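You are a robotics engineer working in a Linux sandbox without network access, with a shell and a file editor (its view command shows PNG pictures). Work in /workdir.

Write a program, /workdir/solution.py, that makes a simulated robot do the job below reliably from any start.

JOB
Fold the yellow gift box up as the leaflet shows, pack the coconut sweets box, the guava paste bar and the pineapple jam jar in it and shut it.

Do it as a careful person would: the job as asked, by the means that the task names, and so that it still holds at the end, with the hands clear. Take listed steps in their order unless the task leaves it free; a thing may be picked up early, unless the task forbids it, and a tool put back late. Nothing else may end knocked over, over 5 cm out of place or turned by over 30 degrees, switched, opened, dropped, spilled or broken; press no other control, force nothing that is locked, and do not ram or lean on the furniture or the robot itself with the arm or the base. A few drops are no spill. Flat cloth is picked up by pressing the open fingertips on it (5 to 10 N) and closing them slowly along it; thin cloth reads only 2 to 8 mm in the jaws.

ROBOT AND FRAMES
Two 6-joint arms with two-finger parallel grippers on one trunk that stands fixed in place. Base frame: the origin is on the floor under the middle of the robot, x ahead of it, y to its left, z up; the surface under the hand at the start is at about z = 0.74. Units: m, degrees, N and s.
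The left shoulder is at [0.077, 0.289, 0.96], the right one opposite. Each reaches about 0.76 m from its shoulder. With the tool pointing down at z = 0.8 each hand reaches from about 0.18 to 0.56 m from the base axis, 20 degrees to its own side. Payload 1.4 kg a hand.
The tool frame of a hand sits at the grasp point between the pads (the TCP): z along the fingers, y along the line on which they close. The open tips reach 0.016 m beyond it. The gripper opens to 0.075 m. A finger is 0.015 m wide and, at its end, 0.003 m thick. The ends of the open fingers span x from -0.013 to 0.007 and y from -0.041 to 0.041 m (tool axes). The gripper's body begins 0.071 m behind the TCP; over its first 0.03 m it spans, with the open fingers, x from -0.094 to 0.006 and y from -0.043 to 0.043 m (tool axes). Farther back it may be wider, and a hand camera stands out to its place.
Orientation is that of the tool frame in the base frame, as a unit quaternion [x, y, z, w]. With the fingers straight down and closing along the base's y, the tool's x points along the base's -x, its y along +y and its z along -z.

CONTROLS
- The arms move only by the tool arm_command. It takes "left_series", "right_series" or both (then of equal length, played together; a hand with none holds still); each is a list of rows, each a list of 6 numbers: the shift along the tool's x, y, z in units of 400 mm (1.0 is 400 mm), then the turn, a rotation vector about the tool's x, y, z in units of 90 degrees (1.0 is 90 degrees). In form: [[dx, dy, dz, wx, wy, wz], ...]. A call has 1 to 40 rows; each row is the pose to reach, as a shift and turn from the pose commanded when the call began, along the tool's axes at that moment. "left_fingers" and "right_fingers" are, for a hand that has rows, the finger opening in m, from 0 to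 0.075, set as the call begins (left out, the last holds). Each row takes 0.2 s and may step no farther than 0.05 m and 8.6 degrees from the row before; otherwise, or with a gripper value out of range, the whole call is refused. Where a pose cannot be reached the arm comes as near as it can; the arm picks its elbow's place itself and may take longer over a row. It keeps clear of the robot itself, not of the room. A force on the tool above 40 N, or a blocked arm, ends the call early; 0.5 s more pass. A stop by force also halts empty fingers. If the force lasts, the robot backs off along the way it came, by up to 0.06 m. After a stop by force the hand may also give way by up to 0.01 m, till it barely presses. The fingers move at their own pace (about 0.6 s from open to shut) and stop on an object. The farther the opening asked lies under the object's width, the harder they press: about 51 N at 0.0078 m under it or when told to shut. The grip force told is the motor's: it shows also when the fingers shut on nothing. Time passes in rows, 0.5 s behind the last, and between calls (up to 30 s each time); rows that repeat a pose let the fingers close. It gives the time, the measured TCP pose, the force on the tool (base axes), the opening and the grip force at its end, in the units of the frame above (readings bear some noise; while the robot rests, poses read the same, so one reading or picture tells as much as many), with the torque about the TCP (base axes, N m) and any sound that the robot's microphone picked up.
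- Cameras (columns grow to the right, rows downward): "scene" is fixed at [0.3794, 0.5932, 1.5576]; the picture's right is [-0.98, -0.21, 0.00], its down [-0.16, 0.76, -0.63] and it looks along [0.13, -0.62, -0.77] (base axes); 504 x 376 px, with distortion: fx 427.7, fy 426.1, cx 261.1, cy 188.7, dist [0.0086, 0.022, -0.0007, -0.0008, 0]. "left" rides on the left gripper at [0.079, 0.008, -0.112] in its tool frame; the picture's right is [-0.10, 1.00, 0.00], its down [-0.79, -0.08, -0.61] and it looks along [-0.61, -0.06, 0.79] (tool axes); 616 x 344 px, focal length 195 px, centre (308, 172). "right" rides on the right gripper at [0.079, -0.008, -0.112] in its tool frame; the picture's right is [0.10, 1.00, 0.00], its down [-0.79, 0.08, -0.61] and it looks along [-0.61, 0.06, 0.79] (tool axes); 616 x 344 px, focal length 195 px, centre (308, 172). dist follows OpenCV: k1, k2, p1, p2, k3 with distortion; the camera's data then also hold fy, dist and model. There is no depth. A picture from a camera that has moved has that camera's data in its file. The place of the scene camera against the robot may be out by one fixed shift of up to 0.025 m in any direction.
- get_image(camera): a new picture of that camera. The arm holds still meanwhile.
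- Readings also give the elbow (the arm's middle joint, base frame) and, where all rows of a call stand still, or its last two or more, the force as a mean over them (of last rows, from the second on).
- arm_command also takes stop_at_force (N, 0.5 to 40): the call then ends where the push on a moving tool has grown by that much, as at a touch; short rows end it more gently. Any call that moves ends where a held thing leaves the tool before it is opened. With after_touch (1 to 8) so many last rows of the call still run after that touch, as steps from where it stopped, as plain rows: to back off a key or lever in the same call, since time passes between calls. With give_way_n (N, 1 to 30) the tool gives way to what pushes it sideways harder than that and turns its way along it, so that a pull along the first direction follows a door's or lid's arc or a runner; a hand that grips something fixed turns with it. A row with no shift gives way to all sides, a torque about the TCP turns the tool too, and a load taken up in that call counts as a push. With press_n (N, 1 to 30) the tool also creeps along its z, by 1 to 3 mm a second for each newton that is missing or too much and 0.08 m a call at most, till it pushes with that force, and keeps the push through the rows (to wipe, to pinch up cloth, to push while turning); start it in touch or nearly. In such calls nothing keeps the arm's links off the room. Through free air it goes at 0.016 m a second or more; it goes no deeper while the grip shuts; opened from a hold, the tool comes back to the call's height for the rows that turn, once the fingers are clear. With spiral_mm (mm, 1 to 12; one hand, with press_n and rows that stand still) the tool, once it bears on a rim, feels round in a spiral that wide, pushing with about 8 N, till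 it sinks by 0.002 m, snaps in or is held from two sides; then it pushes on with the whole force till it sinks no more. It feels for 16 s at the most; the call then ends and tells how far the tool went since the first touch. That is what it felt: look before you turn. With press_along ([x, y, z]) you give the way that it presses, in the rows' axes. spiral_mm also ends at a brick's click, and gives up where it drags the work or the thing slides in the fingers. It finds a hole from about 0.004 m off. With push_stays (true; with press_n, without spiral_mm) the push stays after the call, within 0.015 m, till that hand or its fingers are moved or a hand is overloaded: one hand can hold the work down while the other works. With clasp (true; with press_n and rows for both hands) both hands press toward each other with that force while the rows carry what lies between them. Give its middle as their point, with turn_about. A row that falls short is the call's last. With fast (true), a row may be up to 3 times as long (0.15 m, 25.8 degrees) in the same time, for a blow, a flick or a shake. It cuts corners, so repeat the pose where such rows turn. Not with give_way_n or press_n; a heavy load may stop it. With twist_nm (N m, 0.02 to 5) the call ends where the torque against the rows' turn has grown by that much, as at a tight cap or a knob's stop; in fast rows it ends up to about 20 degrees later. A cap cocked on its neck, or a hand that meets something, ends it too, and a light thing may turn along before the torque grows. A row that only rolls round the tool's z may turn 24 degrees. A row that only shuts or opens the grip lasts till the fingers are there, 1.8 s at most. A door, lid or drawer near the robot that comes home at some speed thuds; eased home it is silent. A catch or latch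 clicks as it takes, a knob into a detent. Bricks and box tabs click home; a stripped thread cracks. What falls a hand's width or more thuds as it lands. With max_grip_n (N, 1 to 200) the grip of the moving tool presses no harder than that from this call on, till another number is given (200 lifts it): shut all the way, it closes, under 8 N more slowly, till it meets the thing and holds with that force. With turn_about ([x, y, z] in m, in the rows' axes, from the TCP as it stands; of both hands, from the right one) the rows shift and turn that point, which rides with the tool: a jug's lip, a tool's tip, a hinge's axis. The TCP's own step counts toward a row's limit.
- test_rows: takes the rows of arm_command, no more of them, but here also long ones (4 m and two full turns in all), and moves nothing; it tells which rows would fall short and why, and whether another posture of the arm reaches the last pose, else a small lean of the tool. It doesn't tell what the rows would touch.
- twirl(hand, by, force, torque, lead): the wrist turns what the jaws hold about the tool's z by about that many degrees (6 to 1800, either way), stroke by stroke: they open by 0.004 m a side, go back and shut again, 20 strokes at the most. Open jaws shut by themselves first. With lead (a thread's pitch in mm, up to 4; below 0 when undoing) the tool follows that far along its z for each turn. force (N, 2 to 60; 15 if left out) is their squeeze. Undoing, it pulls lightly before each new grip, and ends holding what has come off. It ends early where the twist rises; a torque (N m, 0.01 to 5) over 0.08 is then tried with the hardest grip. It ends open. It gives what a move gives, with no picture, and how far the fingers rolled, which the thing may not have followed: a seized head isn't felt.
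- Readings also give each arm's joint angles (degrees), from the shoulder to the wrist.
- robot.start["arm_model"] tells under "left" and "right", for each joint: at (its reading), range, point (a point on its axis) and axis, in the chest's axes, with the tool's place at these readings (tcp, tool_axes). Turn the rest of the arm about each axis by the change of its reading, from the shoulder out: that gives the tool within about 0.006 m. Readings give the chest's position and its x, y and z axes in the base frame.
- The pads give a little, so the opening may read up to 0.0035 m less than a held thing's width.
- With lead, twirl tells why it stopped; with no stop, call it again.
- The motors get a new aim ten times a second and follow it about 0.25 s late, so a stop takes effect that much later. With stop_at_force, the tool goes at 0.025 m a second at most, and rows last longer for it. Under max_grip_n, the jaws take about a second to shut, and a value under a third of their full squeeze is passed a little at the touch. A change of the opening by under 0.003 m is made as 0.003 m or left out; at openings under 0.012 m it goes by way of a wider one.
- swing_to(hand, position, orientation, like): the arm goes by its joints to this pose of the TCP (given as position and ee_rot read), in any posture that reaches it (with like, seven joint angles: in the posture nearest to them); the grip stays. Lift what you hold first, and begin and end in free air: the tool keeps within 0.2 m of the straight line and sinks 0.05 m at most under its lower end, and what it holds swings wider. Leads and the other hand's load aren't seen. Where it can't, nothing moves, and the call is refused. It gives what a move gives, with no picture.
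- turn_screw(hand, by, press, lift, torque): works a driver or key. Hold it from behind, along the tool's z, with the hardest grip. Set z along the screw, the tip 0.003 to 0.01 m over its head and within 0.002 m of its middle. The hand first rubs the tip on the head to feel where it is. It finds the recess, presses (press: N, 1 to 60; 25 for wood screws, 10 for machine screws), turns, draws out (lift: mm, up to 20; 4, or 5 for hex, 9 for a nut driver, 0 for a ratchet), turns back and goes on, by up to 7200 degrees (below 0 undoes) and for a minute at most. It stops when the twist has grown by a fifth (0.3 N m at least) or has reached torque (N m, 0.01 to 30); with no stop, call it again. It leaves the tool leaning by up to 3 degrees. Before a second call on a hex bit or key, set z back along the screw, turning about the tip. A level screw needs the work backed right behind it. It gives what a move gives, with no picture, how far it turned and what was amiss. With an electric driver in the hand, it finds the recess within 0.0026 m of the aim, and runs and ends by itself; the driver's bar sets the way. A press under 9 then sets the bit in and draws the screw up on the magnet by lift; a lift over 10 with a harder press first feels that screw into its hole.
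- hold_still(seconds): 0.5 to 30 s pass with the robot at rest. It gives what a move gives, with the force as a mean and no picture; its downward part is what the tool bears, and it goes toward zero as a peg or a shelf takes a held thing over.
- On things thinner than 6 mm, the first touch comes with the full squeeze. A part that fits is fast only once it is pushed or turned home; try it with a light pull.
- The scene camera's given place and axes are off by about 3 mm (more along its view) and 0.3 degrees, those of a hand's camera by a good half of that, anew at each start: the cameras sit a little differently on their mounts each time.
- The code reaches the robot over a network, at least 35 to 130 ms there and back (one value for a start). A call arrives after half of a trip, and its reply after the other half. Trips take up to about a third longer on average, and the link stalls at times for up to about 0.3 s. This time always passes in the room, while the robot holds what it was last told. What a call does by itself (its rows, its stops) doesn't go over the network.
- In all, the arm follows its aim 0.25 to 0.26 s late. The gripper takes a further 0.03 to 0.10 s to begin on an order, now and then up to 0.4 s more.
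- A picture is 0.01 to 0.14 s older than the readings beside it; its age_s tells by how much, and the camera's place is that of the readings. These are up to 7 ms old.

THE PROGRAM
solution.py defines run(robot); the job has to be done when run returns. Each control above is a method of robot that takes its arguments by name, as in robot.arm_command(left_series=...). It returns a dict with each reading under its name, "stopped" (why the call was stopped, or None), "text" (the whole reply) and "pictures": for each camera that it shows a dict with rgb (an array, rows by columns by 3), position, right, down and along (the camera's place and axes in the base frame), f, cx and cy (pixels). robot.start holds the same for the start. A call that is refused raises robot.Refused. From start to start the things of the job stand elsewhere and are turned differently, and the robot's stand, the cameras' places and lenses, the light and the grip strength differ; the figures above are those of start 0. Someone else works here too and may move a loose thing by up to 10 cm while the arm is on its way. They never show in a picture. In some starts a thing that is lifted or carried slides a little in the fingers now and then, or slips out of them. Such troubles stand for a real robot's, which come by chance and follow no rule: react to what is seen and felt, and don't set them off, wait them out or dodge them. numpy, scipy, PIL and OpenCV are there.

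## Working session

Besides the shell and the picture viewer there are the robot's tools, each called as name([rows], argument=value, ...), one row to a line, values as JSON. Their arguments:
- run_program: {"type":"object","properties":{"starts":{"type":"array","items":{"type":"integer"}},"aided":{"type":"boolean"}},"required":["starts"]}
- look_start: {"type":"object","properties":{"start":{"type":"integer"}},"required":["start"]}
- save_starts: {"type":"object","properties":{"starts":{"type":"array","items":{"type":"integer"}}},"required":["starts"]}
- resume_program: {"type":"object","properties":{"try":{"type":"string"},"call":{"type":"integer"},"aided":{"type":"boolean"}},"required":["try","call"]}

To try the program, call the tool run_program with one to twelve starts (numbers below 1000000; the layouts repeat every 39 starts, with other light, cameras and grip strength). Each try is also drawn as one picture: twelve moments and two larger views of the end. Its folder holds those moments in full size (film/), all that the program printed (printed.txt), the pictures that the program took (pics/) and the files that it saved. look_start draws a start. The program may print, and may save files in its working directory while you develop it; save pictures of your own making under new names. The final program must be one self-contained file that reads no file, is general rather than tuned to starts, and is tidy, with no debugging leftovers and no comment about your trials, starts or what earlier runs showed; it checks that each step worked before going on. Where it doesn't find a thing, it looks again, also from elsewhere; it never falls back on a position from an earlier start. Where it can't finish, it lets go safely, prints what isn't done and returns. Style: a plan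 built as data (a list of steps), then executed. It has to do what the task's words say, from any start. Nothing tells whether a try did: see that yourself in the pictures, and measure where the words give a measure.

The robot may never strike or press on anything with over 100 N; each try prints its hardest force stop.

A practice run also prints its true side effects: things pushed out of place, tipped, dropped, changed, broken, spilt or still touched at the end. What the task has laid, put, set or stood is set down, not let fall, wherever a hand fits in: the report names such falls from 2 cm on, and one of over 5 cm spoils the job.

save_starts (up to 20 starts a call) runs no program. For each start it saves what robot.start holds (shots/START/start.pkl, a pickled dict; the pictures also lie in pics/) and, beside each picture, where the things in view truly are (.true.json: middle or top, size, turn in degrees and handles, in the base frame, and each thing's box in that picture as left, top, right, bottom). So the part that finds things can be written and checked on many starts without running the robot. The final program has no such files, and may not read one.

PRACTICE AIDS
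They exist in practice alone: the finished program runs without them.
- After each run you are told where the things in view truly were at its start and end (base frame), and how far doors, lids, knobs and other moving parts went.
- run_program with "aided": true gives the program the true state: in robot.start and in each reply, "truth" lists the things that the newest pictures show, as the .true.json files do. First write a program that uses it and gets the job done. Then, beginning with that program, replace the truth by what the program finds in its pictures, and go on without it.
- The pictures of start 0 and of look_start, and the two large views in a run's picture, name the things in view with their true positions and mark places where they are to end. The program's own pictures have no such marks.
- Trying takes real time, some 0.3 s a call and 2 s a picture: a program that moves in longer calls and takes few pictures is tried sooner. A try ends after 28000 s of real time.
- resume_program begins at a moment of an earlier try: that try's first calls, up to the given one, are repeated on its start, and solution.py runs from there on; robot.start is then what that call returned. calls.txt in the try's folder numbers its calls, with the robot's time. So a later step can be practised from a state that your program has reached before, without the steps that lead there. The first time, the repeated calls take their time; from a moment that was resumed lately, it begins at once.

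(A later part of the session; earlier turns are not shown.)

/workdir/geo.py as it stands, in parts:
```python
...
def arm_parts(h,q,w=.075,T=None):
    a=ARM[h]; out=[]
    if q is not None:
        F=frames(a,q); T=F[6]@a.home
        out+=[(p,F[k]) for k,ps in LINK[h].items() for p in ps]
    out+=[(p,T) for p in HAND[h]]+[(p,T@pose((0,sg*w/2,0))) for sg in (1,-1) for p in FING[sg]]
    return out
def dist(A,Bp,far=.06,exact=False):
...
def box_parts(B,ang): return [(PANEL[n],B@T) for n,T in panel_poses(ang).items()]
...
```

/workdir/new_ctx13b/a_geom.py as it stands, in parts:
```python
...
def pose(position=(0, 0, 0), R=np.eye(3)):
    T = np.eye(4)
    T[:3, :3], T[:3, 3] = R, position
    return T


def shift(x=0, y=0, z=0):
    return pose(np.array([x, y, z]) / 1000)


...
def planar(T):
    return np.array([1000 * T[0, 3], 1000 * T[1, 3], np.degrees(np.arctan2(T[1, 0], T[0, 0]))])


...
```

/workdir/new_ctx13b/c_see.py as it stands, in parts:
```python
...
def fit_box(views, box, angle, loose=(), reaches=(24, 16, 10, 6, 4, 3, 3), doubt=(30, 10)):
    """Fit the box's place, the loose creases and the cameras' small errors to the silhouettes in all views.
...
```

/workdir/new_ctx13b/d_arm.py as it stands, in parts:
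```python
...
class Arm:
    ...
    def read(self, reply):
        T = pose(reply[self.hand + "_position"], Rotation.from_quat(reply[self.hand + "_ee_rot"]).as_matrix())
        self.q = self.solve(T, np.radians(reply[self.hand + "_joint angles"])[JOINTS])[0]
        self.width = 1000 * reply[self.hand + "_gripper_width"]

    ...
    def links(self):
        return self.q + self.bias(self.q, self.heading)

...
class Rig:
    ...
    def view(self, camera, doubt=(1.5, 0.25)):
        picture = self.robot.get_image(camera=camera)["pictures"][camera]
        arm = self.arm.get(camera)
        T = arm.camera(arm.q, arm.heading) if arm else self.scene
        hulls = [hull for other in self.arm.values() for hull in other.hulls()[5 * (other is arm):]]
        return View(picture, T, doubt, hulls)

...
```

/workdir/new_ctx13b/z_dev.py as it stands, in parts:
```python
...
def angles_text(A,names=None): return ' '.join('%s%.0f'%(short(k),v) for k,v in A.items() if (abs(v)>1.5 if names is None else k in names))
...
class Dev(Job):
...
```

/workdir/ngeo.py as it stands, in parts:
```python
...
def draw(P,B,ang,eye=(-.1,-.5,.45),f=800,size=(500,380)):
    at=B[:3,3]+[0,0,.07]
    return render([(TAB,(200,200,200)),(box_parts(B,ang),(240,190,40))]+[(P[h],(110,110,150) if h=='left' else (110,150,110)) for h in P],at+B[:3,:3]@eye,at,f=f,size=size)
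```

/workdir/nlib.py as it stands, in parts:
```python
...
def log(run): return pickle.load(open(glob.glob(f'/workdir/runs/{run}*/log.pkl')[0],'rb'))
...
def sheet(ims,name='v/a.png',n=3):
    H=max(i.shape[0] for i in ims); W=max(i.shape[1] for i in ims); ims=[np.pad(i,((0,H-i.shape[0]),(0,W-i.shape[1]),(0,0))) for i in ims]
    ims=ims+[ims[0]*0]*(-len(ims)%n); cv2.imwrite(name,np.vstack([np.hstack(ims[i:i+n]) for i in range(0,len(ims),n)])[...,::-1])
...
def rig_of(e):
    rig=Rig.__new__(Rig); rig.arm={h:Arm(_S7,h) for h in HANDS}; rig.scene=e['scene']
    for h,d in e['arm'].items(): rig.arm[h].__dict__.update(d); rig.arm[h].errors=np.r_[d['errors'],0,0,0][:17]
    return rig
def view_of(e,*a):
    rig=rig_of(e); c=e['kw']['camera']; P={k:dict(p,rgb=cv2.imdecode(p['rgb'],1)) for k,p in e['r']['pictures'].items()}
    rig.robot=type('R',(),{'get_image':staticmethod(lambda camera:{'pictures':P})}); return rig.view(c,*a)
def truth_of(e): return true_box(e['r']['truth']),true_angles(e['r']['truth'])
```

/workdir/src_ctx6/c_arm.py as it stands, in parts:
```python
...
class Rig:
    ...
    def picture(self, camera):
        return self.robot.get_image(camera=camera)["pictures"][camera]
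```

View /workdir/runs/105_start249/film.png

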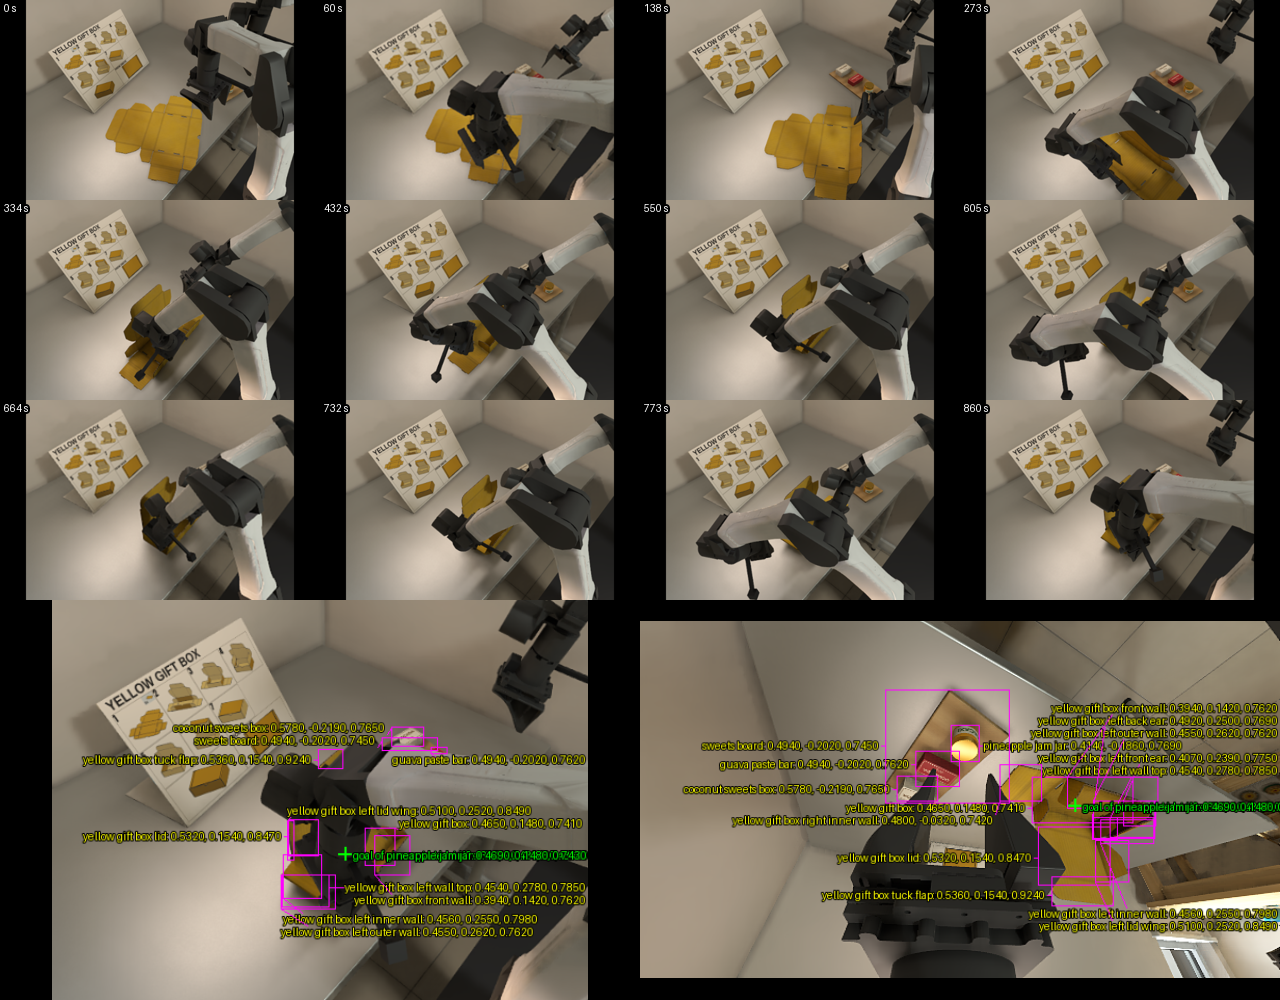

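```bash
cd /workdir && ./nmk "last=10,run='105_start249',first=10,attempts=1"; cat tr.py
```

```text
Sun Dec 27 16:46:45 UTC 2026
resume 105_start249 287
"""trace: python3 tr.py RUN lo hi [angle names]"""
from nlib import *
L=log(sys.argv[1]); lo,hi=map(int,sys.argv[2:4]); names=sys.argv[4].split(',') if len(sys.argv)>4 else None; last={}; B=None
for e in L:
    if not lo<=e['n']<=hi or e['name']=='get_image': continue
    Bt,A=truth_of(e); B=B if Bt is None else Bt; rig=rig_of(e); w=[x for x in e['where'] if x[0]!='prepare']; s='%d %s:%d'%(e['n'],*w[-1])+(':%d'%w[-2][1] if len(w)>1 else '') if e['where'] else str(e['n'])
    for h,a in rig.arm.items():
        q0=a.q; a.read(e['r'])
        if np.abs(a.q-q0).max()>.01 or h+'_fingers' in e['kw']:
            p=apply(inv(e['box'])@a.pose(),TIP)*1000; d=p-apply(inv(e['box'])@a.goal,TIP)*1000; s+=' %s(%d,%d,%d)e(%d,%d,%d)a%.0f w%.1f'%(h[0],*p.round(),*d.round(),gap(a.pose(),a.goal)[1],a.width)
    if B is not None: s+=' box%+d,%+d,%+d'%tuple((planar(inv(e['box'])@e.get('gauge',np.eye(4))@B)).round())
    b=[t for t in e['r']['truth'] if t['name']=='yellow gift box']
    if b and (b[0].get('tilt') or b[0]['centre'][2]>.742): s+=' z%d t%d'%(b[0]['centre'][2]*1000-741,b[0].get('tilt',0))
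    ch=[k for k in A if (short(k) in names if names else abs(A[k]-last.get(k,0))>1.5)]; last.update({k:A[k] for k in ch})
    print(s,angles_text(A,ch),'click' if 'click' in e['r']['text'] else '',(e['r']['stopped'] or '')[:30])
```

resume_program(try="105_start249", call=287, aided=true)

```text
start 249: the program ran to its end; ended at 565 s after 73 calls; force stops 0; side effects: none; picture: runs/106_start249/film.png
truly, at the start (base frame, m): yellow gift box middle [0.451, 0.163, 0.741], turned -60.0 degrees; coconut sweets box middle [0.578, -0.219, 0.765], turned -98.0 degrees; yellow gift box inside top [0.455, 0.165, 0.743], turned -60.0 degrees; guava paste bar middle [0.494, -0.202, 0.762], turned -98.0 degrees; pineapple jam jar middle [0.414, -0.186, 0.769], turned -101.0 degrees; yellow gift box front wall middle [0.38, 0.123, 0.741], turned to 0.0 degrees (shut 90.0, open 0.0); yellow gift box left front ear middle [0.322, 0.227, 0.741], turned to -0.0 degrees (shut 90.0, open 0.0); yellow gift box left outer wall middle [0.389, 0.271, 0.741], turned to -0.0 degrees (shut 90.0, open 0.0); yellow gift box left wall top middle [0.375, 0.296, 0.741], turned to 0.0 degrees (shut 90.0, open 0.0); yellow gift box left inner wall middle [0.361, 0.32, 0.741], turned to 0.0 degrees (shut 90.0, open 0.0); yellow gift box right front ear middle [0.441, 0.02, 0.741], turned to -0.0 degrees (shut 90.0, open 0.0); sweets board middle [0.494, -0.202, 0.745], turned -101.0 degrees; yellow gift box left back ear middle [0.461, 0.307, 0.741], turned to 0.0 degrees (shut 90.0, open 0.0); yellow gift box back wall middle [0.522, 0.204, 0.741], turned to -0.0 degrees (shut 90.0, open 0.0); yellow gift box right outer wall middle [0.513, 0.056, 0.741],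 turned to -0.0 degrees (shut 90.0, open 0.0); yellow gift box right wall top middle [0.527, 0.031, 0.741], turned to 0.0 degrees (shut 90.0, open 0.0)
truly, at the end (base frame, m): yellow gift box middle [0.461, 0.161, 0.741], turned -84.0 degrees; coconut sweets box middle [0.578, -0.219, 0.765], turned -98.0 degrees; yellow gift box inside top [0.465, 0.162, 0.743], turned -84.0 degrees; guava paste bar middle [0.494, -0.202, 0.762], turned -98.0 degrees; pineapple jam jar middle [0.414, -0.186, 0.769], turned -101.0 degrees; yellow gift box left front ear middle [0.402, 0.251, 0.775], turned to 89.6 degrees (shut 90.0, open 0.0); yellow gift box left inner wall middle [0.45, 0.269, 0.798], turned to 70.9 degrees (shut 90.0, open 0.0); yellow gift box left wall top middle [0.448, 0.291, 0.785], turned to 34.0 degrees (shut 90.0, open 0.0); yellow gift box left lid wing middle [0.506, 0.267, 0.849], turned to 42.2 degrees (shut 90.0, open 0.0); yellow gift box left outer wall middle [0.45, 0.275, 0.762], turned to 51.2 degrees (shut 90.0, open 0.0); sweets board middle [0.494, -0.202, 0.745], turned -101.0 degrees; yellow gift box left back ear middle [0.487, 0.264, 0.769], turned to 80.2 degrees (shut 90.0, open 0.0); yellow gift box front wall middle [0.39, 0.154, 0.762], turned to 55.3 degrees (shut 90.0, open 0.0); yellow gift box tuck flap middle [0.534, 0.169, 0.923], turned to 0.5 degrees (shut 90.0, open 0.0); yellow gift box lid middle [0.528, 0.168, 0.847], turned to 4.1 degrees (shut 90.0, open 0.0); yellow gift box right inner wall middle [0.479, -0.019, 0.743], turned to 0.4 degrees (shut 90.0, open 0.0)
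truly, parts that move: yellow gift box front wall turns from 90 (shut) to 0 (open) degrees: 0 at the start, 0 to 95.6 on the way, 55.3 at the end; yellow gift box left front ear turns from 90 (shut) to 0 (open) degrees: -0 at the start, -0 to 156.5 on the way, 89.6 at the end; yellow gift box left outer wall turns from 90 (shut) to 0 (open) degrees: -0 at the start, -0 to 90.7 on the way, 51.2 at the end; yellow gift box left wall top turns from 90 (shut) to 0 (open) degrees: 0 at the start, -0.9 to 60.9 on the way, 34 at the end; yellow gift box left inner wall turns from 90 (shut) to 0 (open) degrees: 0 at the start, -2.5 to 123.3 on the way, 70.9 at the end; yellow gift box right front ear turns from 90 (shut) to 0 (open) degrees: -0 at the start, -0 to 156.3 on the way, 91.1 at the end; yellow gift box left back ear turns from 90 (shut) to 0 (open) degrees: 0 at the start, -28.3 to 131.9 on the way, 80.2 at the end; yellow gift box back wall turns from 90 (shut) to 0 (open) degrees: -0 at the start, -0.3 to 148.2 on the way, 81.8 at the end
lock the left wall: the wall sprang back
10 FAIL n360 t565 (460,161,5) front55 Lbe80 Lo51 Lt34 Li71
```

```bash
cd /workdir && python3 tr.py 106_start249 287 340
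```

```text
288 hold:848:806 box+8,+4,-1 front86 Lfe91 Lbe77 Lo42 Lw21 Rfe91 Rbe88  
289 hold:850 box+8,+3,-1   
290 lock_side:1270:1182 l(100,105,105)e(-3,-3,-5)a1 w0.0 box+8,+4,-1 lid5  
291 lock_side:1270:1182 l(67,110,109)e(3,2,-1)a1 w0.0 box+8,+4,-1 Lo40 Lw23  
292 lock_side:1270:1182 l(21,215,112)e(1,0,2)a0 w0.0 box+8,+4,-1 back84  
296 lock_side:1270:1182 l(95,105,107)e(-2,-3,-3)a1 w0.0 box+8,+1,-1   
297 lock_side:1270:1182 l(60,108,108)e(3,0,-2)a1 w0.0 box+8,+1,-1 Lbe80  
298 lock_side:1270:1182 l(20,215,109)e(0,0,-1)a0 w0.0 box+8,+2,-1 back86  
302 lock_side:1271:1207 l(-16,195,42)e(-1,-2,-1)a1 w0.0 box+9,+1,-1   
306 lock_side:1271:1209 l(-16,140,72)e(-1,1,-2)a1 w0.0 box+10,+1,-1 back83 Lbe85 Lo64 Lt2  
307 lock_side:1271:1211 l(-16,129,75)e(-1,8,-2)a1 w11.9 box+10,+1,-1 back78 Lo78 Lt-1 Li-2 Lw38  
308 lock_side:1271:1211 l(-14,109,73)e(1,8,-1)a1 w23.5 box+11,-1,-2 back68 Lbe91 Lo91 Lt4 Li1 Lw87  
309 lock_side:1271:1211 l(-13,98,63)e(2,3,-3)a1 w35.4 box+11,-2,-2 Lfe94 Lbe93 Lt23 Li13 Lw50  
310 lock_side:1271:1211 l(-14,90,54)e(1,0,0)a0 w46.7 box+11,-2,-2 Lfe96 Lbe98 Lt44  
311 lock_side:1271:1214 l(-14,86,44)e(1,0,2)a0 w47.0 box+11,-2,-2 Lfe93 Lbe101 Lt59 Li16  
312 lock_side:1271:1214 l(-14,87,37)e(1,2,2)a0 w42.1 box+11,-2,-2 Lbe99 Lt50 Li48  
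313 lock_side:1271:1214 l(-13,88,37)e(2,3,8)a2 w38.6 box+12,-2,-2 Lbe96 Lt42 Li68  stopped in row 2 (left hand): 
314 lock_side:1271:1214 box+12,-2,-2 Lfe91  
315 lock_side:1271:1214 l(-13,87,36)e(2,2,6)a1 w38.3 box+12,-2,-2 Li70  
316 lock_side:1271:1214 l(-13,87,35)e(2,1,11)a2 w33.2 box+12,-2,-2 back70 Lbe94 Lt34 Li88  stopped in row 3 (left hand): 
317 lock_side:1271:1214 box+12,-2,-2   
318 lock_side:1271:1214 l(-13,87,34)e(2,1,9)a1 w32.9 box+12,-2,-2   
319 lock_side:1271:1214 l(-12,88,34)e(3,-1,14)a2 w28.1 box+12,-3,-2 Lbe92 Lt29 Li100  
320 lock_side:1272:1243 l(-11,83,28)e(4,-12,23)a4 w28.9 box+13,-3,-2 back72 Lfe95 Li108  
321 lock_side:1272:1244 l(-11,84,27)e(4,-11,22)a4 w28.4 box+13,-3,-2 Lfe91 Lbe90  
322 lock_side:1272:1245 l(-11,87,29)e(4,-8,18)a2 w23.8 box+13,-3,-2 back74 Li114  
323 lock_side:1272:1246 l(-14,85,21)e(1,-9,17)a3 w26.2 box+13,-3,-2 Lt34 Li109  
324 lock_side:1272:1246 l(-10,83,17)e(5,-12,13)a3 w30.5 box+13,-3,-2 back75 Lt36  
325 lock_side:1272:1246 l(-7,84,19)e(8,-10,12)a3 w30.2 box+13,-3,-2 Lo89 Lt38  
326 lock_side:1272:1248 l(-7,84,19)e(8,-10,5)a3 w29.7 box+13,-3,-2   
327 lock_side:1272:1249 l(-7,85,18)e(8,-9,4)a3 w27.5 box+13,-3,-2 back78 Lt40 Li111  
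328 lock_side:1272:1243 l(-8,87,13)e(7,-8,8)a3 w24.3 box+13,-3,-2 Lt45  
329 lock_side:1272:1244 l(-8,88,10)e(7,-7,5)a2 w20.5 box+13,-3,-2 Lt49 Li114  
330 lock_side:1272:1245 l(-11,97,12)e(4,2,1)a2 w8.1 box+11,+0,-1 back80 Lo91 Lt56 Li123  
331 lock_side:1272:1246 l(-13,96,8)e(2,1,4)a0 w8.9 box+11,+0,+0 Lt58 Li121 Lw44  
332 lock_side:1272:1246 l(-15,95,0)e(0,1,-4)a1 w9.2 box+11,+1,+0   
333 lock_side:1272:1246 l(-13,97,5)e(2,2,-2)a1 w9.2 box+10,+1,+0 Lt60  
334 lock_side:1272:1248 l(-15,94,11)e(0,-1,-3)a0 w18.4 box+9,+2,+0 z2 t1 Lt51 Li117 Lw43  
335 lock_side:1272:1249 l(-16,97,11)e(-1,3,-3)a1 w8.6 box+9,+2,+0 z2 t1 Lt58 Li121  
336 lock_side:1272:1251 l(-19,95,4)e(-4,0,0)a1 w8.6 box+8,+1,+0   
337 lock_side:1272:1251 l(-16,95,8)e(-1,1,1)a1 w8.6 box+9,+1,+0 back82  
338 lock_side:1272:1243 box+9,+0,+0   
339 lock_side:1272:1244 l(-17,95,5)e(-2,0,0)a0 w8.6 box+9,+0,+0   
340 lock_side:1272:1245 l(-16,96,8)e(-1,2,-3)a1 w8.6 box+9,+0,+0   
```

```bash
cd /workdir && cat > x8.py <<'E'
from nlib import *
L=log(sys.argv[1]); lo,hi=map(int,sys.argv[2:4]); D={e['n']:e for e in L}
for e in L:
    if lo<=e['n']<=hi and e['name']=='get_image' and e['kw']['camera']=='left' and e['n']+3 in D:
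        views=[view_of(D[e['n']+k]) for k in range(3)]; a=D[e['n']+3]; box,ang=a['box'],dict(a['angle'])
        loose={k:5 for k in a['loose']}; loose.update({'left wing':25,'right wing':25})
        b,A,ag,n=fit_box(views,box,ang,loose)
        print(e['n'],e['step'],e['where'][0][0] if e['where'] else '',[w[0] for w in e['where']][-2:],planar(b).round(),angles_text(A,['back','lid','left wing','right wing']),ag,n)
E
python3 x8.py 105_start249 150 305
```

```text
157 3 look ['look', 'raise_back'] [373. 268. -91.] back92 lid-1 Lw-2 Rw10 376 344
163 4 look ['hold', 'prepare'] [374. 269. -92.] back90 lid2 Lw-1 Rw0 329 327
170 4 look ['hold', 'prepare'] [458. 186.  -6.] back84 lid-0 Lw-2 Rw-1 448 507
174 4 look ['hold', 'prepare'] [444. 199.  -4.] back84 lid1 Lw-1 Rw-1 469 525
183 5 look ['hold', 'prepare'] [441. 202.  -4.] back80 lid5 Lw-2 Rw-0 543 612
191 5 look ['hold', 'prepare'] [442. 211.   4.] back80 lid5 Lw-3 Rw-0 499 539
196 5 look ['sweep_flap', 'fold_flap'] [440. 210.   4.] back81 lid3 Lw-4 Rw2 450 484
206 5 look ['sweep_flap', 'fold_flap'] [440. 212.   4.] back78 lid4 Lw-2 Rw-3 333 379
212 6 look ['sweep_flap', 'fold_flap'] [440. 211.   4.] back77 lid5 Lw-0 Rw0 391 490
222 6 look ['sweep_flap', 'fold_flap'] [441. 212.   5.] back78 lid6 Lw2 Rw0 370 401
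231 7 look ['hold', 'prepare'] [438. 211.   3.] back77 lid5 Lw0 Rw0 494 548
239 7 look ['hold', 'prepare'] [454. 162.   5.] back78 lid6 Lw2 Rw-11 352 370
244 7 look ['sweep_flap', 'fold_flap'] [453. 161.   5.] back79 lid5 Lw3 Rw-5 413 448
254 7 look ['sweep_flap', 'fold_flap'] [460. 152.   2.] back80 lid7 Lw21 Rw-10 281 307
260 8 look ['sweep_flap', 'fold_flap'] [459. 151.   3.] back81 lid4 Lw24 Rw-4 370 414
270 8 look ['sweep_flap', 'fold_flap'] [458. 152.   3.] back80 lid6 Lw25 Rw-13 314 325
276 9 look ['approach', 'raise_side'] [457. 153.   4.] back79 lid7 Lw24 Rw-3 357 391
285 9 look ['look', 'raise_side'] [457. 152.   5.] back78 lid7 Lw22 Rw-3 309 393
293 10 look ['square_back', 'lock_side'] [455. 153.   5.] back82 lid6 Lw23 Rw-5 218 350
299 10 look ['square_back', 'lock_side'] [455. 154.   5.] back85 lid6 Lw23 Rw-6 231 338
303 10 look ['roll_straight', 'lock_side'] [455. 155.   5.] back84 lid8 Lw23 Rw-2 301 398
```

```bash
cd /workdir && ./nmk "last=7,run='105_start249',first=7,attempts=1"; cat ngeo.py | head -50; python3 ndry.py "(5,8)"
```

```text
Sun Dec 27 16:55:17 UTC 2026
resume 105_start249 224
"""offline collision model for the new sources"""
from nlib import *
src=open('/workdir/geo.py').read()
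src=src[src.index('from scipy.spatial import'):src.index('def q_of')].replace("(*p,z) for p in P for z in (0,CARD)]),.003) for n,P in POLY.items()","(*p,z) for p in P.outline for z in (0,CARD)])/1000,.003) for n,P in PANELS.items()")
src=src.replace('def cyl','def cyl').replace('HAND=','HANDP=').replace('HAND[h]','HANDP[h]')
exec(src)
_G=pickle.load(open('/workdir/goods.pkl','rb'))
GOODP=[(Part(n,np.concatenate([v for k,v in _G if (k=='sweets board')==(n=='board')]),.02),np.eye(4)) for n in ('board','goods')]
def verts(P): return np.concatenate([apply(U,p.V) for p,U in P])
def bodyx(P):
    V=np.concatenate([apply(U,p.P) for p,U in P]); return V[V[:,2]<.88,0].min(initial=1)
def lowest(parts): return min(apply(U,p.V)[:,2].min() if p.name!='finger' else 9 for p,U in parts)
def ik(h,T):
    a=ARM[h]; r=a.solve(T,a.q0)
    return r if r[1]>0 else max(r,a.solve(T,np.radians([30*SIGN[h],50,60,40,90,0])),key=lambda x:x[1])
def draw(P,B,ang,eye=(-.1,-.5,.45),f=800,size=(500,380)):
    at=B[:3,3]+[0,0,.07]
    return render([(TAB,(200,200,200)),(box_parts(B,ang),(240,190,40))]+[(P[h],(110,110,150) if h=='left' else (110,150,110)) for h in P],at+B[:3,:3]@eye,at,f=f,size=size)
5 fold the right back ear in  rows 126 states 204
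      box right -9 ('body', 'right wing') sweep_flap:163<<genexpr>:173<fold_flap:173 246
6 fold the right front ear in  rows 50 states 249
      box right -4 ('body', 'lid') sweep_flap:159<<genexpr>:173<fold_flap:173 263
7 fold the left back ear in  rows 156 states 269
      box left -10 ('body', 'left wing') sweep_flap:159<<genexpr>:173<fold_flap:173 316
8 fold the left front ear in  rows 50 states 324
      box left -4 ('body', 'lid') sweep_flap:159<<genexpr>:173<fold_flap:173 338
```

resume_program(try="105_start249", call=224, aided=true)

```text
start 249: the program ran to its end; ended at 408 s after 32 calls; force stops 0; side effects: sweets box front is still touched; picture: runs/107_start249/film.png
truly, at the start (base frame, m): yellow gift box middle [0.451, 0.163, 0.741], turned -60.0 degrees; coconut sweets box middle [0.578, -0.219, 0.765], turned -98.0 degrees; yellow gift box inside top [0.455, 0.165, 0.743], turned -60.0 degrees; guava paste bar middle [0.494, -0.202, 0.762], turned -98.0 degrees; pineapple jam jar middle [0.414, -0.186, 0.769], turned -101.0 degrees; yellow gift box front wall middle [0.38, 0.123, 0.741], turned to 0.0 degrees (shut 90.0, open 0.0); yellow gift box left front ear middle [0.322, 0.227, 0.741], turned to -0.0 degrees (shut 90.0, open 0.0); yellow gift box left outer wall middle [0.389, 0.271, 0.741], turned to -0.0 degrees (shut 90.0, open 0.0); yellow gift box left wall top middle [0.375, 0.296, 0.741], turned to 0.0 degrees (shut 90.0, open 0.0); yellow gift box left inner wall middle [0.361, 0.32, 0.741], turned to 0.0 degrees (shut 90.0, open 0.0); yellow gift box right front ear middle [0.441, 0.02, 0.741], turned to -0.0 degrees (shut 90.0, open 0.0); sweets board middle [0.494, -0.202, 0.745], turned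 -101.0 degrees; yellow gift box left back ear middle [0.461, 0.307, 0.741], turned to 0.0 degrees (shut 90.0, open 0.0); yellow gift box back wall middle [0.522, 0.204, 0.741], turned to -0.0 degrees (shut 90.0, open 0.0); yellow gift box right outer wall middle [0.513, 0.056, 0.741], turned to -0.0 degrees (shut 90.0, open 0.0); yellow gift box right wall top middle [0.527, 0.031, 0.741], turned to 0.0 degrees (shut 90.0, open 0.0)
truly, at the end (base frame, m): yellow gift box middle [0.465, 0.144, 0.744], turned -88.0 degrees; coconut sweets box middle [0.578, -0.219, 0.765], turned -98.0 degrees; yellow gift box inside top [0.469, 0.144, 0.745], turned -88.0 degrees; guava paste bar middle [0.494, -0.202, 0.762], turned -98.0 degrees; pineapple jam jar middle [0.414, -0.186, 0.769], turned -101.0 degrees; yellow gift box right front ear middle [0.435, 0.048, 0.767], turned to 91.2 degrees (shut 90.0, open 0.0); yellow gift box front wall middle [0.407, 0.141, 0.769], turned to 87.5 degrees (shut 90.0, open 0.0); yellow gift box left inner wall middle [0.459, 0.325, 0.748], turned to -0.0 degrees (shut 90.0, open 0.0); yellow gift box left wall top middle [0.46, 0.297, 0.748], turned to 0.0 degrees (shut 90.0, open 0.0); yellow gift box right outer wall middle [0.469, 0.02, 0.742], turned to 1.6 degrees (shut 90.0, open 0.0); yellow gift box right back ear middle [0.503, 0.049, 0.769], turned to 88.0 degrees (shut 90.0, open 0.0); yellow gift box left back ear middle [0.498, 0.248, 0.773], turned to 69.0 degrees (shut 90.0, open 0.0); yellow gift box left lid wing middle [0.526, 0.249, 0.853], turned to 4.8 degrees (shut 90.0, open 0.0); yellow gift box left outer wall middle [0.461, 0.268, 0.747], turned to 0.1 degrees (shut 90.0, open 0.0); yellow gift box left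 front ear middle [0.403, 0.261, 0.771], turned to -0.0 degrees (shut 90.0, open 0.0); yellow gift box back wall middle [0.525, 0.145, 0.769], turned to 82.2 degrees (shut 90.0, open 0.0)
truly, parts that move: yellow gift box front wall turns from 90 (shut) to 0 (open) degrees: 0 at the start, 0 to 95.6 on the way, 87.5 at the end; yellow gift box left front ear turns from 90 (shut) to 0 (open) degrees: -0 at the start, -0 to -0 on the way, -0 at the end; yellow gift box left outer wall turns from 90 (shut) to 0 (open) degrees: -0 at the start, -0 to 1.1 on the way, 0.1 at the end; yellow gift box left wall top turns from 90 (shut) to 0 (open) degrees: 0 at the start, 0 to 0 on the way, 0 at the end; yellow gift box left inner wall turns from 90 (shut) to 0 (open) degrees: 0 at the start, 0 to 0 on the way, -0 at the end; yellow gift box right front ear turns from 90 (shut) to 0 (open) degrees: -0 at the start, -0 to 156.3 on the way, 91.2 at the end; yellow gift box left back ear turns from 90 (shut) to 0 (open) degrees: 0 at the start, -28.3 to 119.7 on the way, 69 at the end; yellow gift box back wall turns from 90 (shut) to 0 (open) degrees: -0 at the start, -0.3 to 148.2 on the way, 82.2 at the end
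```

```bash
cd /workdir && python3 tr.py 107_start249 242 256; for r in 086_start15 086_start16 086_start17 083_start120; do echo $r; python3 - $r <<'E'
import sys; sys.path.insert(0,'/workdir')
from nlib import *
L=log(sys.argv[1])
for e in L:
    if e['step'] in(5,7) and e['name']!='get_image' and e['where'] and e['where'][0][0]=='sweep_flap':
        B,A=truth_of(e); s='right' if e['step']==5 else 'left'
        print('(%s)'%angles_text(A,['back','lid',s+' back ear',s+' wing']).replace('back','b').replace('lid','l').replace('Lbe','e').replace('Rbe','e').replace('Lw','w').replace('Rw','w'),end='')
print()
E
done
```

```text
242 hold:850 r(-58,-61,28)e(3,4,2)a1 w2.7 box+7,+1,+0 front86 back79 lid4 Rfe91 Rbe88  
243 fold_flap:1126:1107 l(93,176,86)e(0,-2,-1)a0 w0.0 box+7,+0,+0 Lbe-13  
247 fold_flap:1126:1108 l(96,160,25)e(-7,-3,-1)a2 w0.0 box+8,+2,+0   
248 fold_flap:1126:1109 l(78,131,15)e(0,1,-5)a0 w0.0 box+8,+1,+0 Lbe2  
249 fold_flap:1126:1112 l(41,128,23)e(1,3,-4)a0 w0.0 box+7,+1,-1 Lbe39  
250 fold_flap:1126:1112 l(33,112,29)e(8,19,-1)a3 w0.0 r(-60,-73,29)e(1,-10,2)a2 w2.7 box+11,-18,-4 z6 t3 front91 Lbe49 Lw15  
251 fold_flap:1126:1112 l(41,66,24)e(-2,3,-2)a1 w0.0 box+11,-18,-4 z3 t2 front88 back82 Lbe119 Lw5 Ro2  
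252 fold_flap:1126:1113 box+11,-18,-4 z3 t2   
253 fold_flap:1126:1116 l(38,158,75)e(1,2,-2)a0 w0.0 box+11,-18,-4 z3 t1 Lbe69  
086_start15

086_start16

086_start17

083_start120
```

```bash
cd /workdir && for r in 086_start15 086_start16 086_start17 083_start120 083_start121; do python3 - $r <<'E'
import sys; sys.path.insert(0,'/workdir')
from nlib import *
L=log(sys.argv[1]); st=0
for e in L:
    if e['step'] in(5,7) and e['name']!='get_image' and e['where'] and e['where'][0][0]=='fold_flap':
        B,A=truth_of(e); s='right' if e['step']==5 else 'left'
        if st!=e['step']: print('\n',sys.argv[1],s,end=' '); st=e['step']
        print('(%s)'%angles_text(A,['back','lid',s+' back ear',s+' wing']).replace('back','b').replace('lid','l').replace('Lbe','e').replace('Rbe','e').replace('Lw','w').replace('Rw','w'),end='')
E
done; cat > x9.py <<'E'
from ngeo import *
L={e['n']:e for e in log('107_start249')}; ims=[]
for n in (249,250,251):
    e=L[n]; rig=rig_of(e); B,A=truth_of(e); P={}
    for h,a in rig.arm.items():
        a.read(e['r']); P[h]=[(p,pose(a.errors[14:])@U) for p,U in arm_parts(h,a.links(),a.width/1000)]
    ang={**e['angle'],**A}; B=shift(-7,0,0)@B
    print(n,dist(P['left'],box_parts(B,ang),far=.02),dist([p for p in P['left'] if p[0].name!='finger'],box_parts(B,ang),far=.02))
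    for eye in ((-.45,.25,.25),(0.0,.001,.55),(.1,.5,.1)): ims.append(draw(P,B,ang,eye=eye,f=800,size=(450,340)))
sheet(ims)
E
python3 x9.py
```

```text
 086_start15 right (e-12 w0)(e-4 w0)(e36 w0)(b79 e95 w0)(b76 l0 e152 w0)(b76 l0 e152 w0)(e88 w0)
 086_start15 left (e-11 w0)(e3 w0)(e42 w0)(e103 w0)(b78 l-0 e151 w0)(b78 l-0 e152 w0)(e89 w0)
 086_start16 right (e-12 w0)(e-0 w0)(e38 w0)(b80 e101 w0)(b77 l0 e155 w0)(b77 l0 e155 w0)(e91 w0)
 086_start16 left (b77 e-12 w0)(e2 w0)(e42 w0)(b82 e98 w0)(b78 e144 w0)(b78 l-0 e144 w0)(e84 w0)
 086_start17 right (e-13 w0)(e-3 w0)(e38 w0)(b80 e99 w0)(b78 l4 e155 w0)(b78 l4 e155 w0)(e91 w0)
 086_start17 left (e-13 w0)(e0 w0)(e44 w0)(e102 w0)(b78 e146 w0)(b78 e147 w0)(e86 w0)
 083_start120 right (e-10 w0)(e-4 w0)(e35 w0)(b78 e95 w0)(b76 l2 e153 w0)(b76 l2 e153 w0)(e89 w0)
 083_start120 left (e-10 w0)(e2 w0)(e39 w0)(e100 w0)(b76 e149 w0)(b76 e149 w0)(e87 w0)
 083_start121 right (b80 e-13 w0)(e-4 w0)(e36 w0)(b81 e93 w0)(b77 l0 e152 w0)(b77 l0 e152 w0)(e89 w0)
 083_start121 left (b78 e-13 w0)(e2 w0)(e42 w0)(b82 e99 w0)(b80 e146 w0)(b79 e146 w0)(e85 w0)249 (np.float64(0.0004954169139264981), 'finger', 'left back ear') (np.float64(0.005892105321607145), 'body', 'left wing')
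250 (np.float64(0.0005742540391493467), 'finger', 'left back ear') (0.02, '', '')
251 (np.float64(0.0013091332866921462), 'finger', 'left back ear') (np.float64(0.011375370933517544), 'body', 'left front ear')
```

View /workdir/v/a.png

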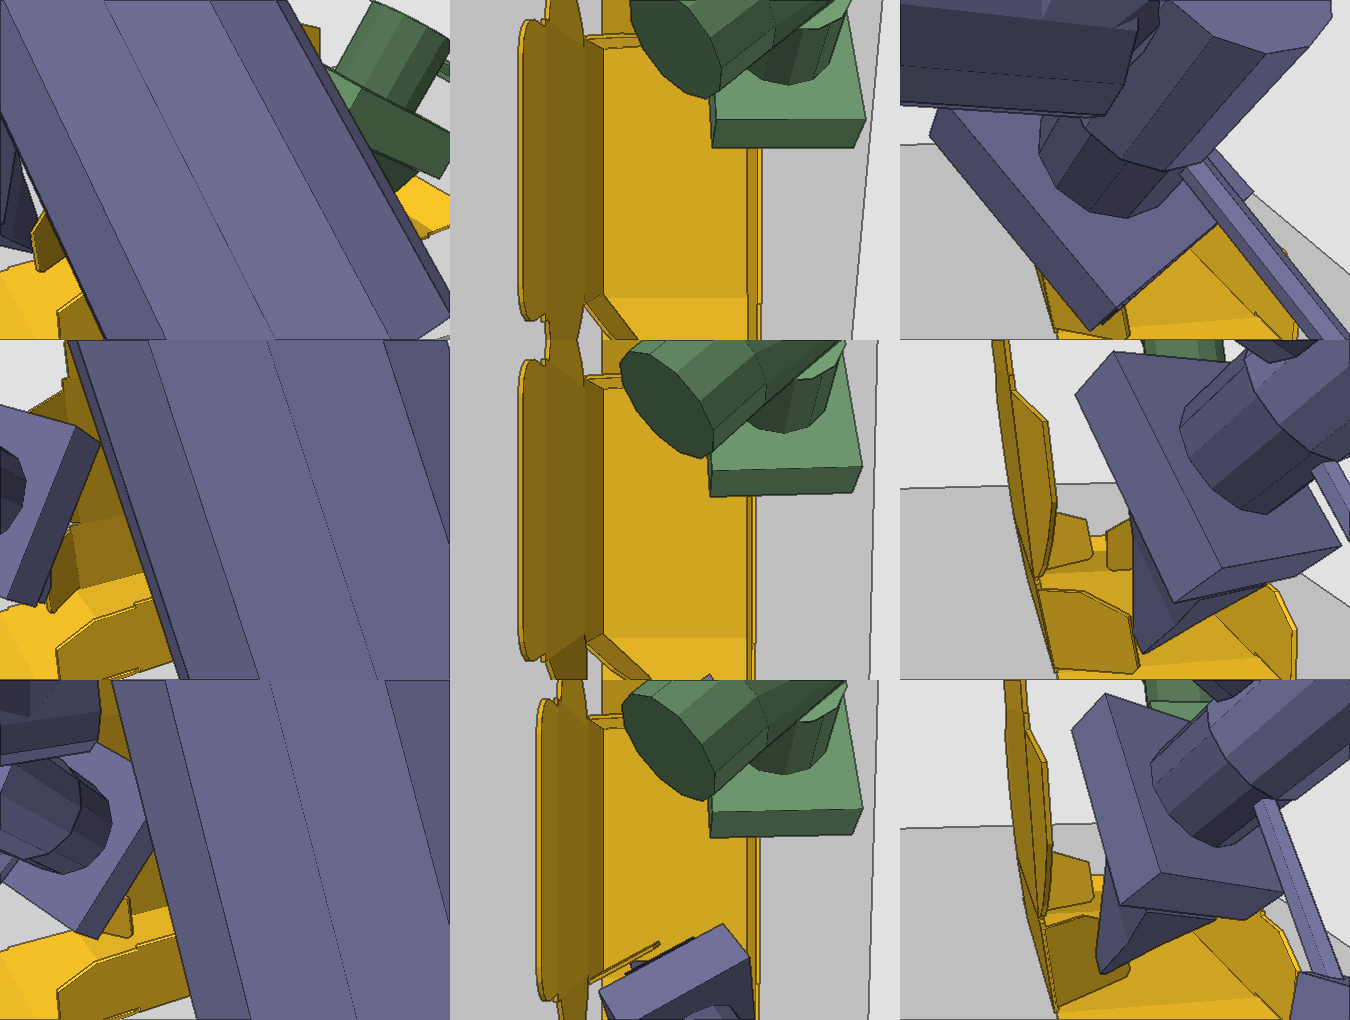

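```bash
cd /workdir && sed -i 's#(cat new/\*.py; echo#(cat new/*.py $2; echo#' nmk && cat > p1.py <<'E'

import inspect
_move=Dev.move
def _m(s,hand,path,*a,**k):
    if sys._getframe(1).f_code.co_name=='sweep_flap' and k.get('hold')==0 and k.get('step')==12:
        for T in path:
            _move(s,hand,T,*a,**k)
            if 250<=s.rig.robot.n<=265 and s.rig.robot.n>252:
                s.rig.view('right'); s.rig.view('left')
    else: _move(s,hand,path,*a,**k)
Dev.move=_m
E
./nmk "last=7,run='105_start249',first=7,attempts=1" p1.py
```

```text
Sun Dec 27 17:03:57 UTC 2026
resume 105_start249 224
```

resume_program(try="105_start249", call=224, aided=true)

```text
start 249: the program ran to its end; ended at 415 s after 51 calls; force stops 0; side effects: sweets box front is still touched; picture: runs/108_start249/film.png
truly, at the start (base frame, m): yellow gift box middle [0.451, 0.163, 0.741], turned -60.0 degrees; coconut sweets box middle [0.578, -0.219, 0.765], turned -98.0 degrees; yellow gift box inside top [0.455, 0.165, 0.743], turned -60.0 degrees; guava paste bar middle [0.494, -0.202, 0.762], turned -98.0 degrees; pineapple jam jar middle [0.414, -0.186, 0.769], turned -101.0 degrees; yellow gift box front wall middle [0.38, 0.123, 0.741], turned to 0.0 degrees (shut 90.0, open 0.0); yellow gift box left front ear middle [0.322, 0.227, 0.741], turned to -0.0 degrees (shut 90.0, open 0.0); yellow gift box left outer wall middle [0.389, 0.271, 0.741], turned to -0.0 degrees (shut 90.0, open 0.0); yellow gift box left wall top middle [0.375, 0.296, 0.741], turned to 0.0 degrees (shut 90.0, open 0.0); yellow gift box left inner wall middle [0.361, 0.32, 0.741], turned to 0.0 degrees (shut 90.0, open 0.0); yellow gift box right front ear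 middle [0.441, 0.02, 0.741], turned to -0.0 degrees (shut 90.0, open 0.0); sweets board middle [0.494, -0.202, 0.745], turned -101.0 degrees; yellow gift box left back ear middle [0.461, 0.307, 0.741], turned to 0.0 degrees (shut 90.0, open 0.0); yellow gift box back wall middle [0.522, 0.204, 0.741], turned to -0.0 degrees (shut 90.0, open 0.0); yellow gift box right outer wall middle [0.513, 0.056, 0.741], turned to -0.0 degrees (shut 90.0, open 0.0); yellow gift box right wall top middle [0.527, 0.031, 0.741], turned to 0.0 degrees (shut 90.0, open 0.0)
truly, at the end (base frame, m): yellow gift box middle [0.464, 0.147, 0.744], turned -88.0 degrees; coconut sweets box middle [0.578, -0.219, 0.765], turned -98.0 degrees; yellow gift box inside top [0.468, 0.147, 0.746], turned -88.0 degrees; guava paste bar middle [0.494, -0.202, 0.762], turned -98.0 degrees; pineapple jam jar middle [0.414, -0.186, 0.769], turned -101.0 degrees; yellow gift box right front ear middle [0.435, 0.05, 0.767], turned to 91.2 degrees (shut 90.0, open 0.0); yellow gift box front wall middle [0.407, 0.144, 0.77], turned to 87.4 degrees (shut 90.0, open 0.0); yellow gift box left inner wall middle [0.457, 0.328, 0.75], turned to -0.0 degrees (shut 90.0, open 0.0); yellow gift box left wall top middle [0.458, 0.299, 0.749], turned to 0.0 degrees (shut 90.0, open 0.0); yellow gift box right outer wall middle [0.469, 0.023, 0.742], turned to 1.8 degrees (shut 90.0, open 0.0); yellow gift box right back ear middle [0.504, 0.052, 0.769], turned to 87.9 degrees (shut 90.0, open 0.0); yellow gift box left back ear middle [0.497, 0.249, 0.775], turned to 73.1 degrees (shut 90.0, open 0.0); yellow gift box left lid wing middle [0.526, 0.251, 0.854], turned to 3.9 degrees (shut 90.0, open 0.0); yellow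 gift box left outer wall middle [0.46, 0.271, 0.748], turned to 0.3 degrees (shut 90.0, open 0.0); yellow gift box left front ear middle [0.402, 0.263, 0.772], turned to -0.0 degrees (shut 90.0, open 0.0); yellow gift box back wall middle [0.525, 0.148, 0.77], turned to 81.8 degrees (shut 90.0, open 0.0)
truly, parts that move: yellow gift box front wall turns from 90 (shut) to 0 (open) degrees: 0 at the start, 0 to 90.6 on the way, 87.4 at the end; yellow gift box left front ear turns from 90 (shut) to 0 (open) degrees: -0 at the start, -0 to -0 on the way, -0 at the end; yellow gift box left outer wall turns from 90 (shut) to 0 (open) degrees: -0 at the start, -0 to 0.5 on the way, 0.3 at the end; yellow gift box left wall top turns from 90 (shut) to 0 (open) degrees: 0 at the start, 0 to 0 on the way, 0 at the end; yellow gift box left inner wall turns from 90 (shut) to 0 (open) degrees: 0 at the start, 0 to 0 on the way, -0 at the end; yellow gift box right front ear turns from 90 (shut) to 0 (open) degrees: -0 at the start, -0 to 91.4 on the way, 91.2 at the end; yellow gift box left back ear turns from 90 (shut) to 0 (open) degrees: 0 at the start, -13.5 to 126.4 on the way, 73.1 at the end; yellow gift box back wall turns from 90 (shut) to 0 (open) degrees: -0 at the start, -0 to 89.4 on the way, 81.8 at the end
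```

```bash
cd /workdir && python3 tr.py 108_start249 242 280; cat > x10.py <<'E'
from nlib import *
L=log(sys.argv[1]); ims=[]
for e in L:
    if e['name']=='get_image' and int(sys.argv[2])<=e['n']<=int(sys.argv[3]):
        im=view_of(e).picture['rgb'].copy(); cv2.putText(im,str(e['n']),(4,14),0,.5,(255,0,255),1); ims.append(im)
sheet(ims,n=2)
E
python3 x10.py 108_start249 250 262
```

```text
242 hold:850:1675 box+7,+1,+0 front86 back79 lid4 Rfe91 Rbe88  
243 fold_flap:1126:1107 l(93,177,85)e(0,-1,-2)a1 w0.0 box+7,+1,+0 Lbe-13  
247 fold_flap:1126:1108 l(97,161,24)e(-6,-2,-1)a2 w0.0 box+8,+2,+0   
248 fold_flap:1126:1109 l(79,131,14)e(1,1,-6)a0 w0.0 box+8,+2,-1 Lbe2  
249 fold_flap:1126:1112 l(66,131,16)e(0,0,-6)a0 w0.0 box+8,+1,-1 Lbe15  
250 fold_flap:1126:1112 l(58,131,18)e(1,0,-6)a1 w0.0 box+8,+1,+0 Lbe22  
251 fold_flap:1126:1112 l(50,130,21)e(2,1,-5)a1 w0.0 box+8,+1,+0 Lbe30  
252 fold_flap:1126:1112 l(41,127,25)e(1,3,-2)a0 w0.0 box+8,+1,+0 Lbe43  
253 fold_flap:1126:1112 l(33,122,25)e(-1,3,-3)a1 w0.0 box+8,+1,+0 Lbe56  
256 fold_flap:1126:1112 l(28,119,23)e(0,8,-6)a2 w0.0 r(-59,-63,28)e(2,0,2)a1 w2.7 box+9,-4,-2   
259 fold_flap:1126:1112 l(28,116,26)e(3,14,-3)a3 w0.0 r(-60,-68,28)e(1,-5,2)a1 w2.7 box+10,-12,-3 z4 t3 front91 Lbe53 Lw6  
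262 fold_flap:1126:1112 l(32,111,29)e(7,18,-1)a3 w0.0 r(-60,-72,29)e(1,-9,3)a2 w2.7 box+11,-16,-4 z7 t3 Lw17 Ro2  
265 fold_flap:1126:1112 l(21,84,25)e(-6,0,-5)a2 w0.0 box+11,-16,-4 z4 t2 front88 back89 Lbe92 Lw4  
268 fold_flap:1126:1112 l(25,77,24)e(-5,1,-5)a2 w0.0 box+11,-16,-4 z4 t2 back88 Lbe101  
269 fold_flap:1126:1112 l(36,70,25)e(-1,2,-2)a1 w0.0 box+11,-16,-4 z4 t2 back85 Lbe112  
270 fold_flap:1126:1112 l(41,64,22)e(-3,1,-4)a1 w0.0 box+11,-16,-4 z4 t2 back82 Lbe125  
271 fold_flap:1126:1113 box+11,-16,-4 z4 t2   
272 fold_flap:1126:1116 l(38,158,76)e(1,1,-2)a0 w0.0 box+11,-16,-4 z3 t2 Lbe73  
```

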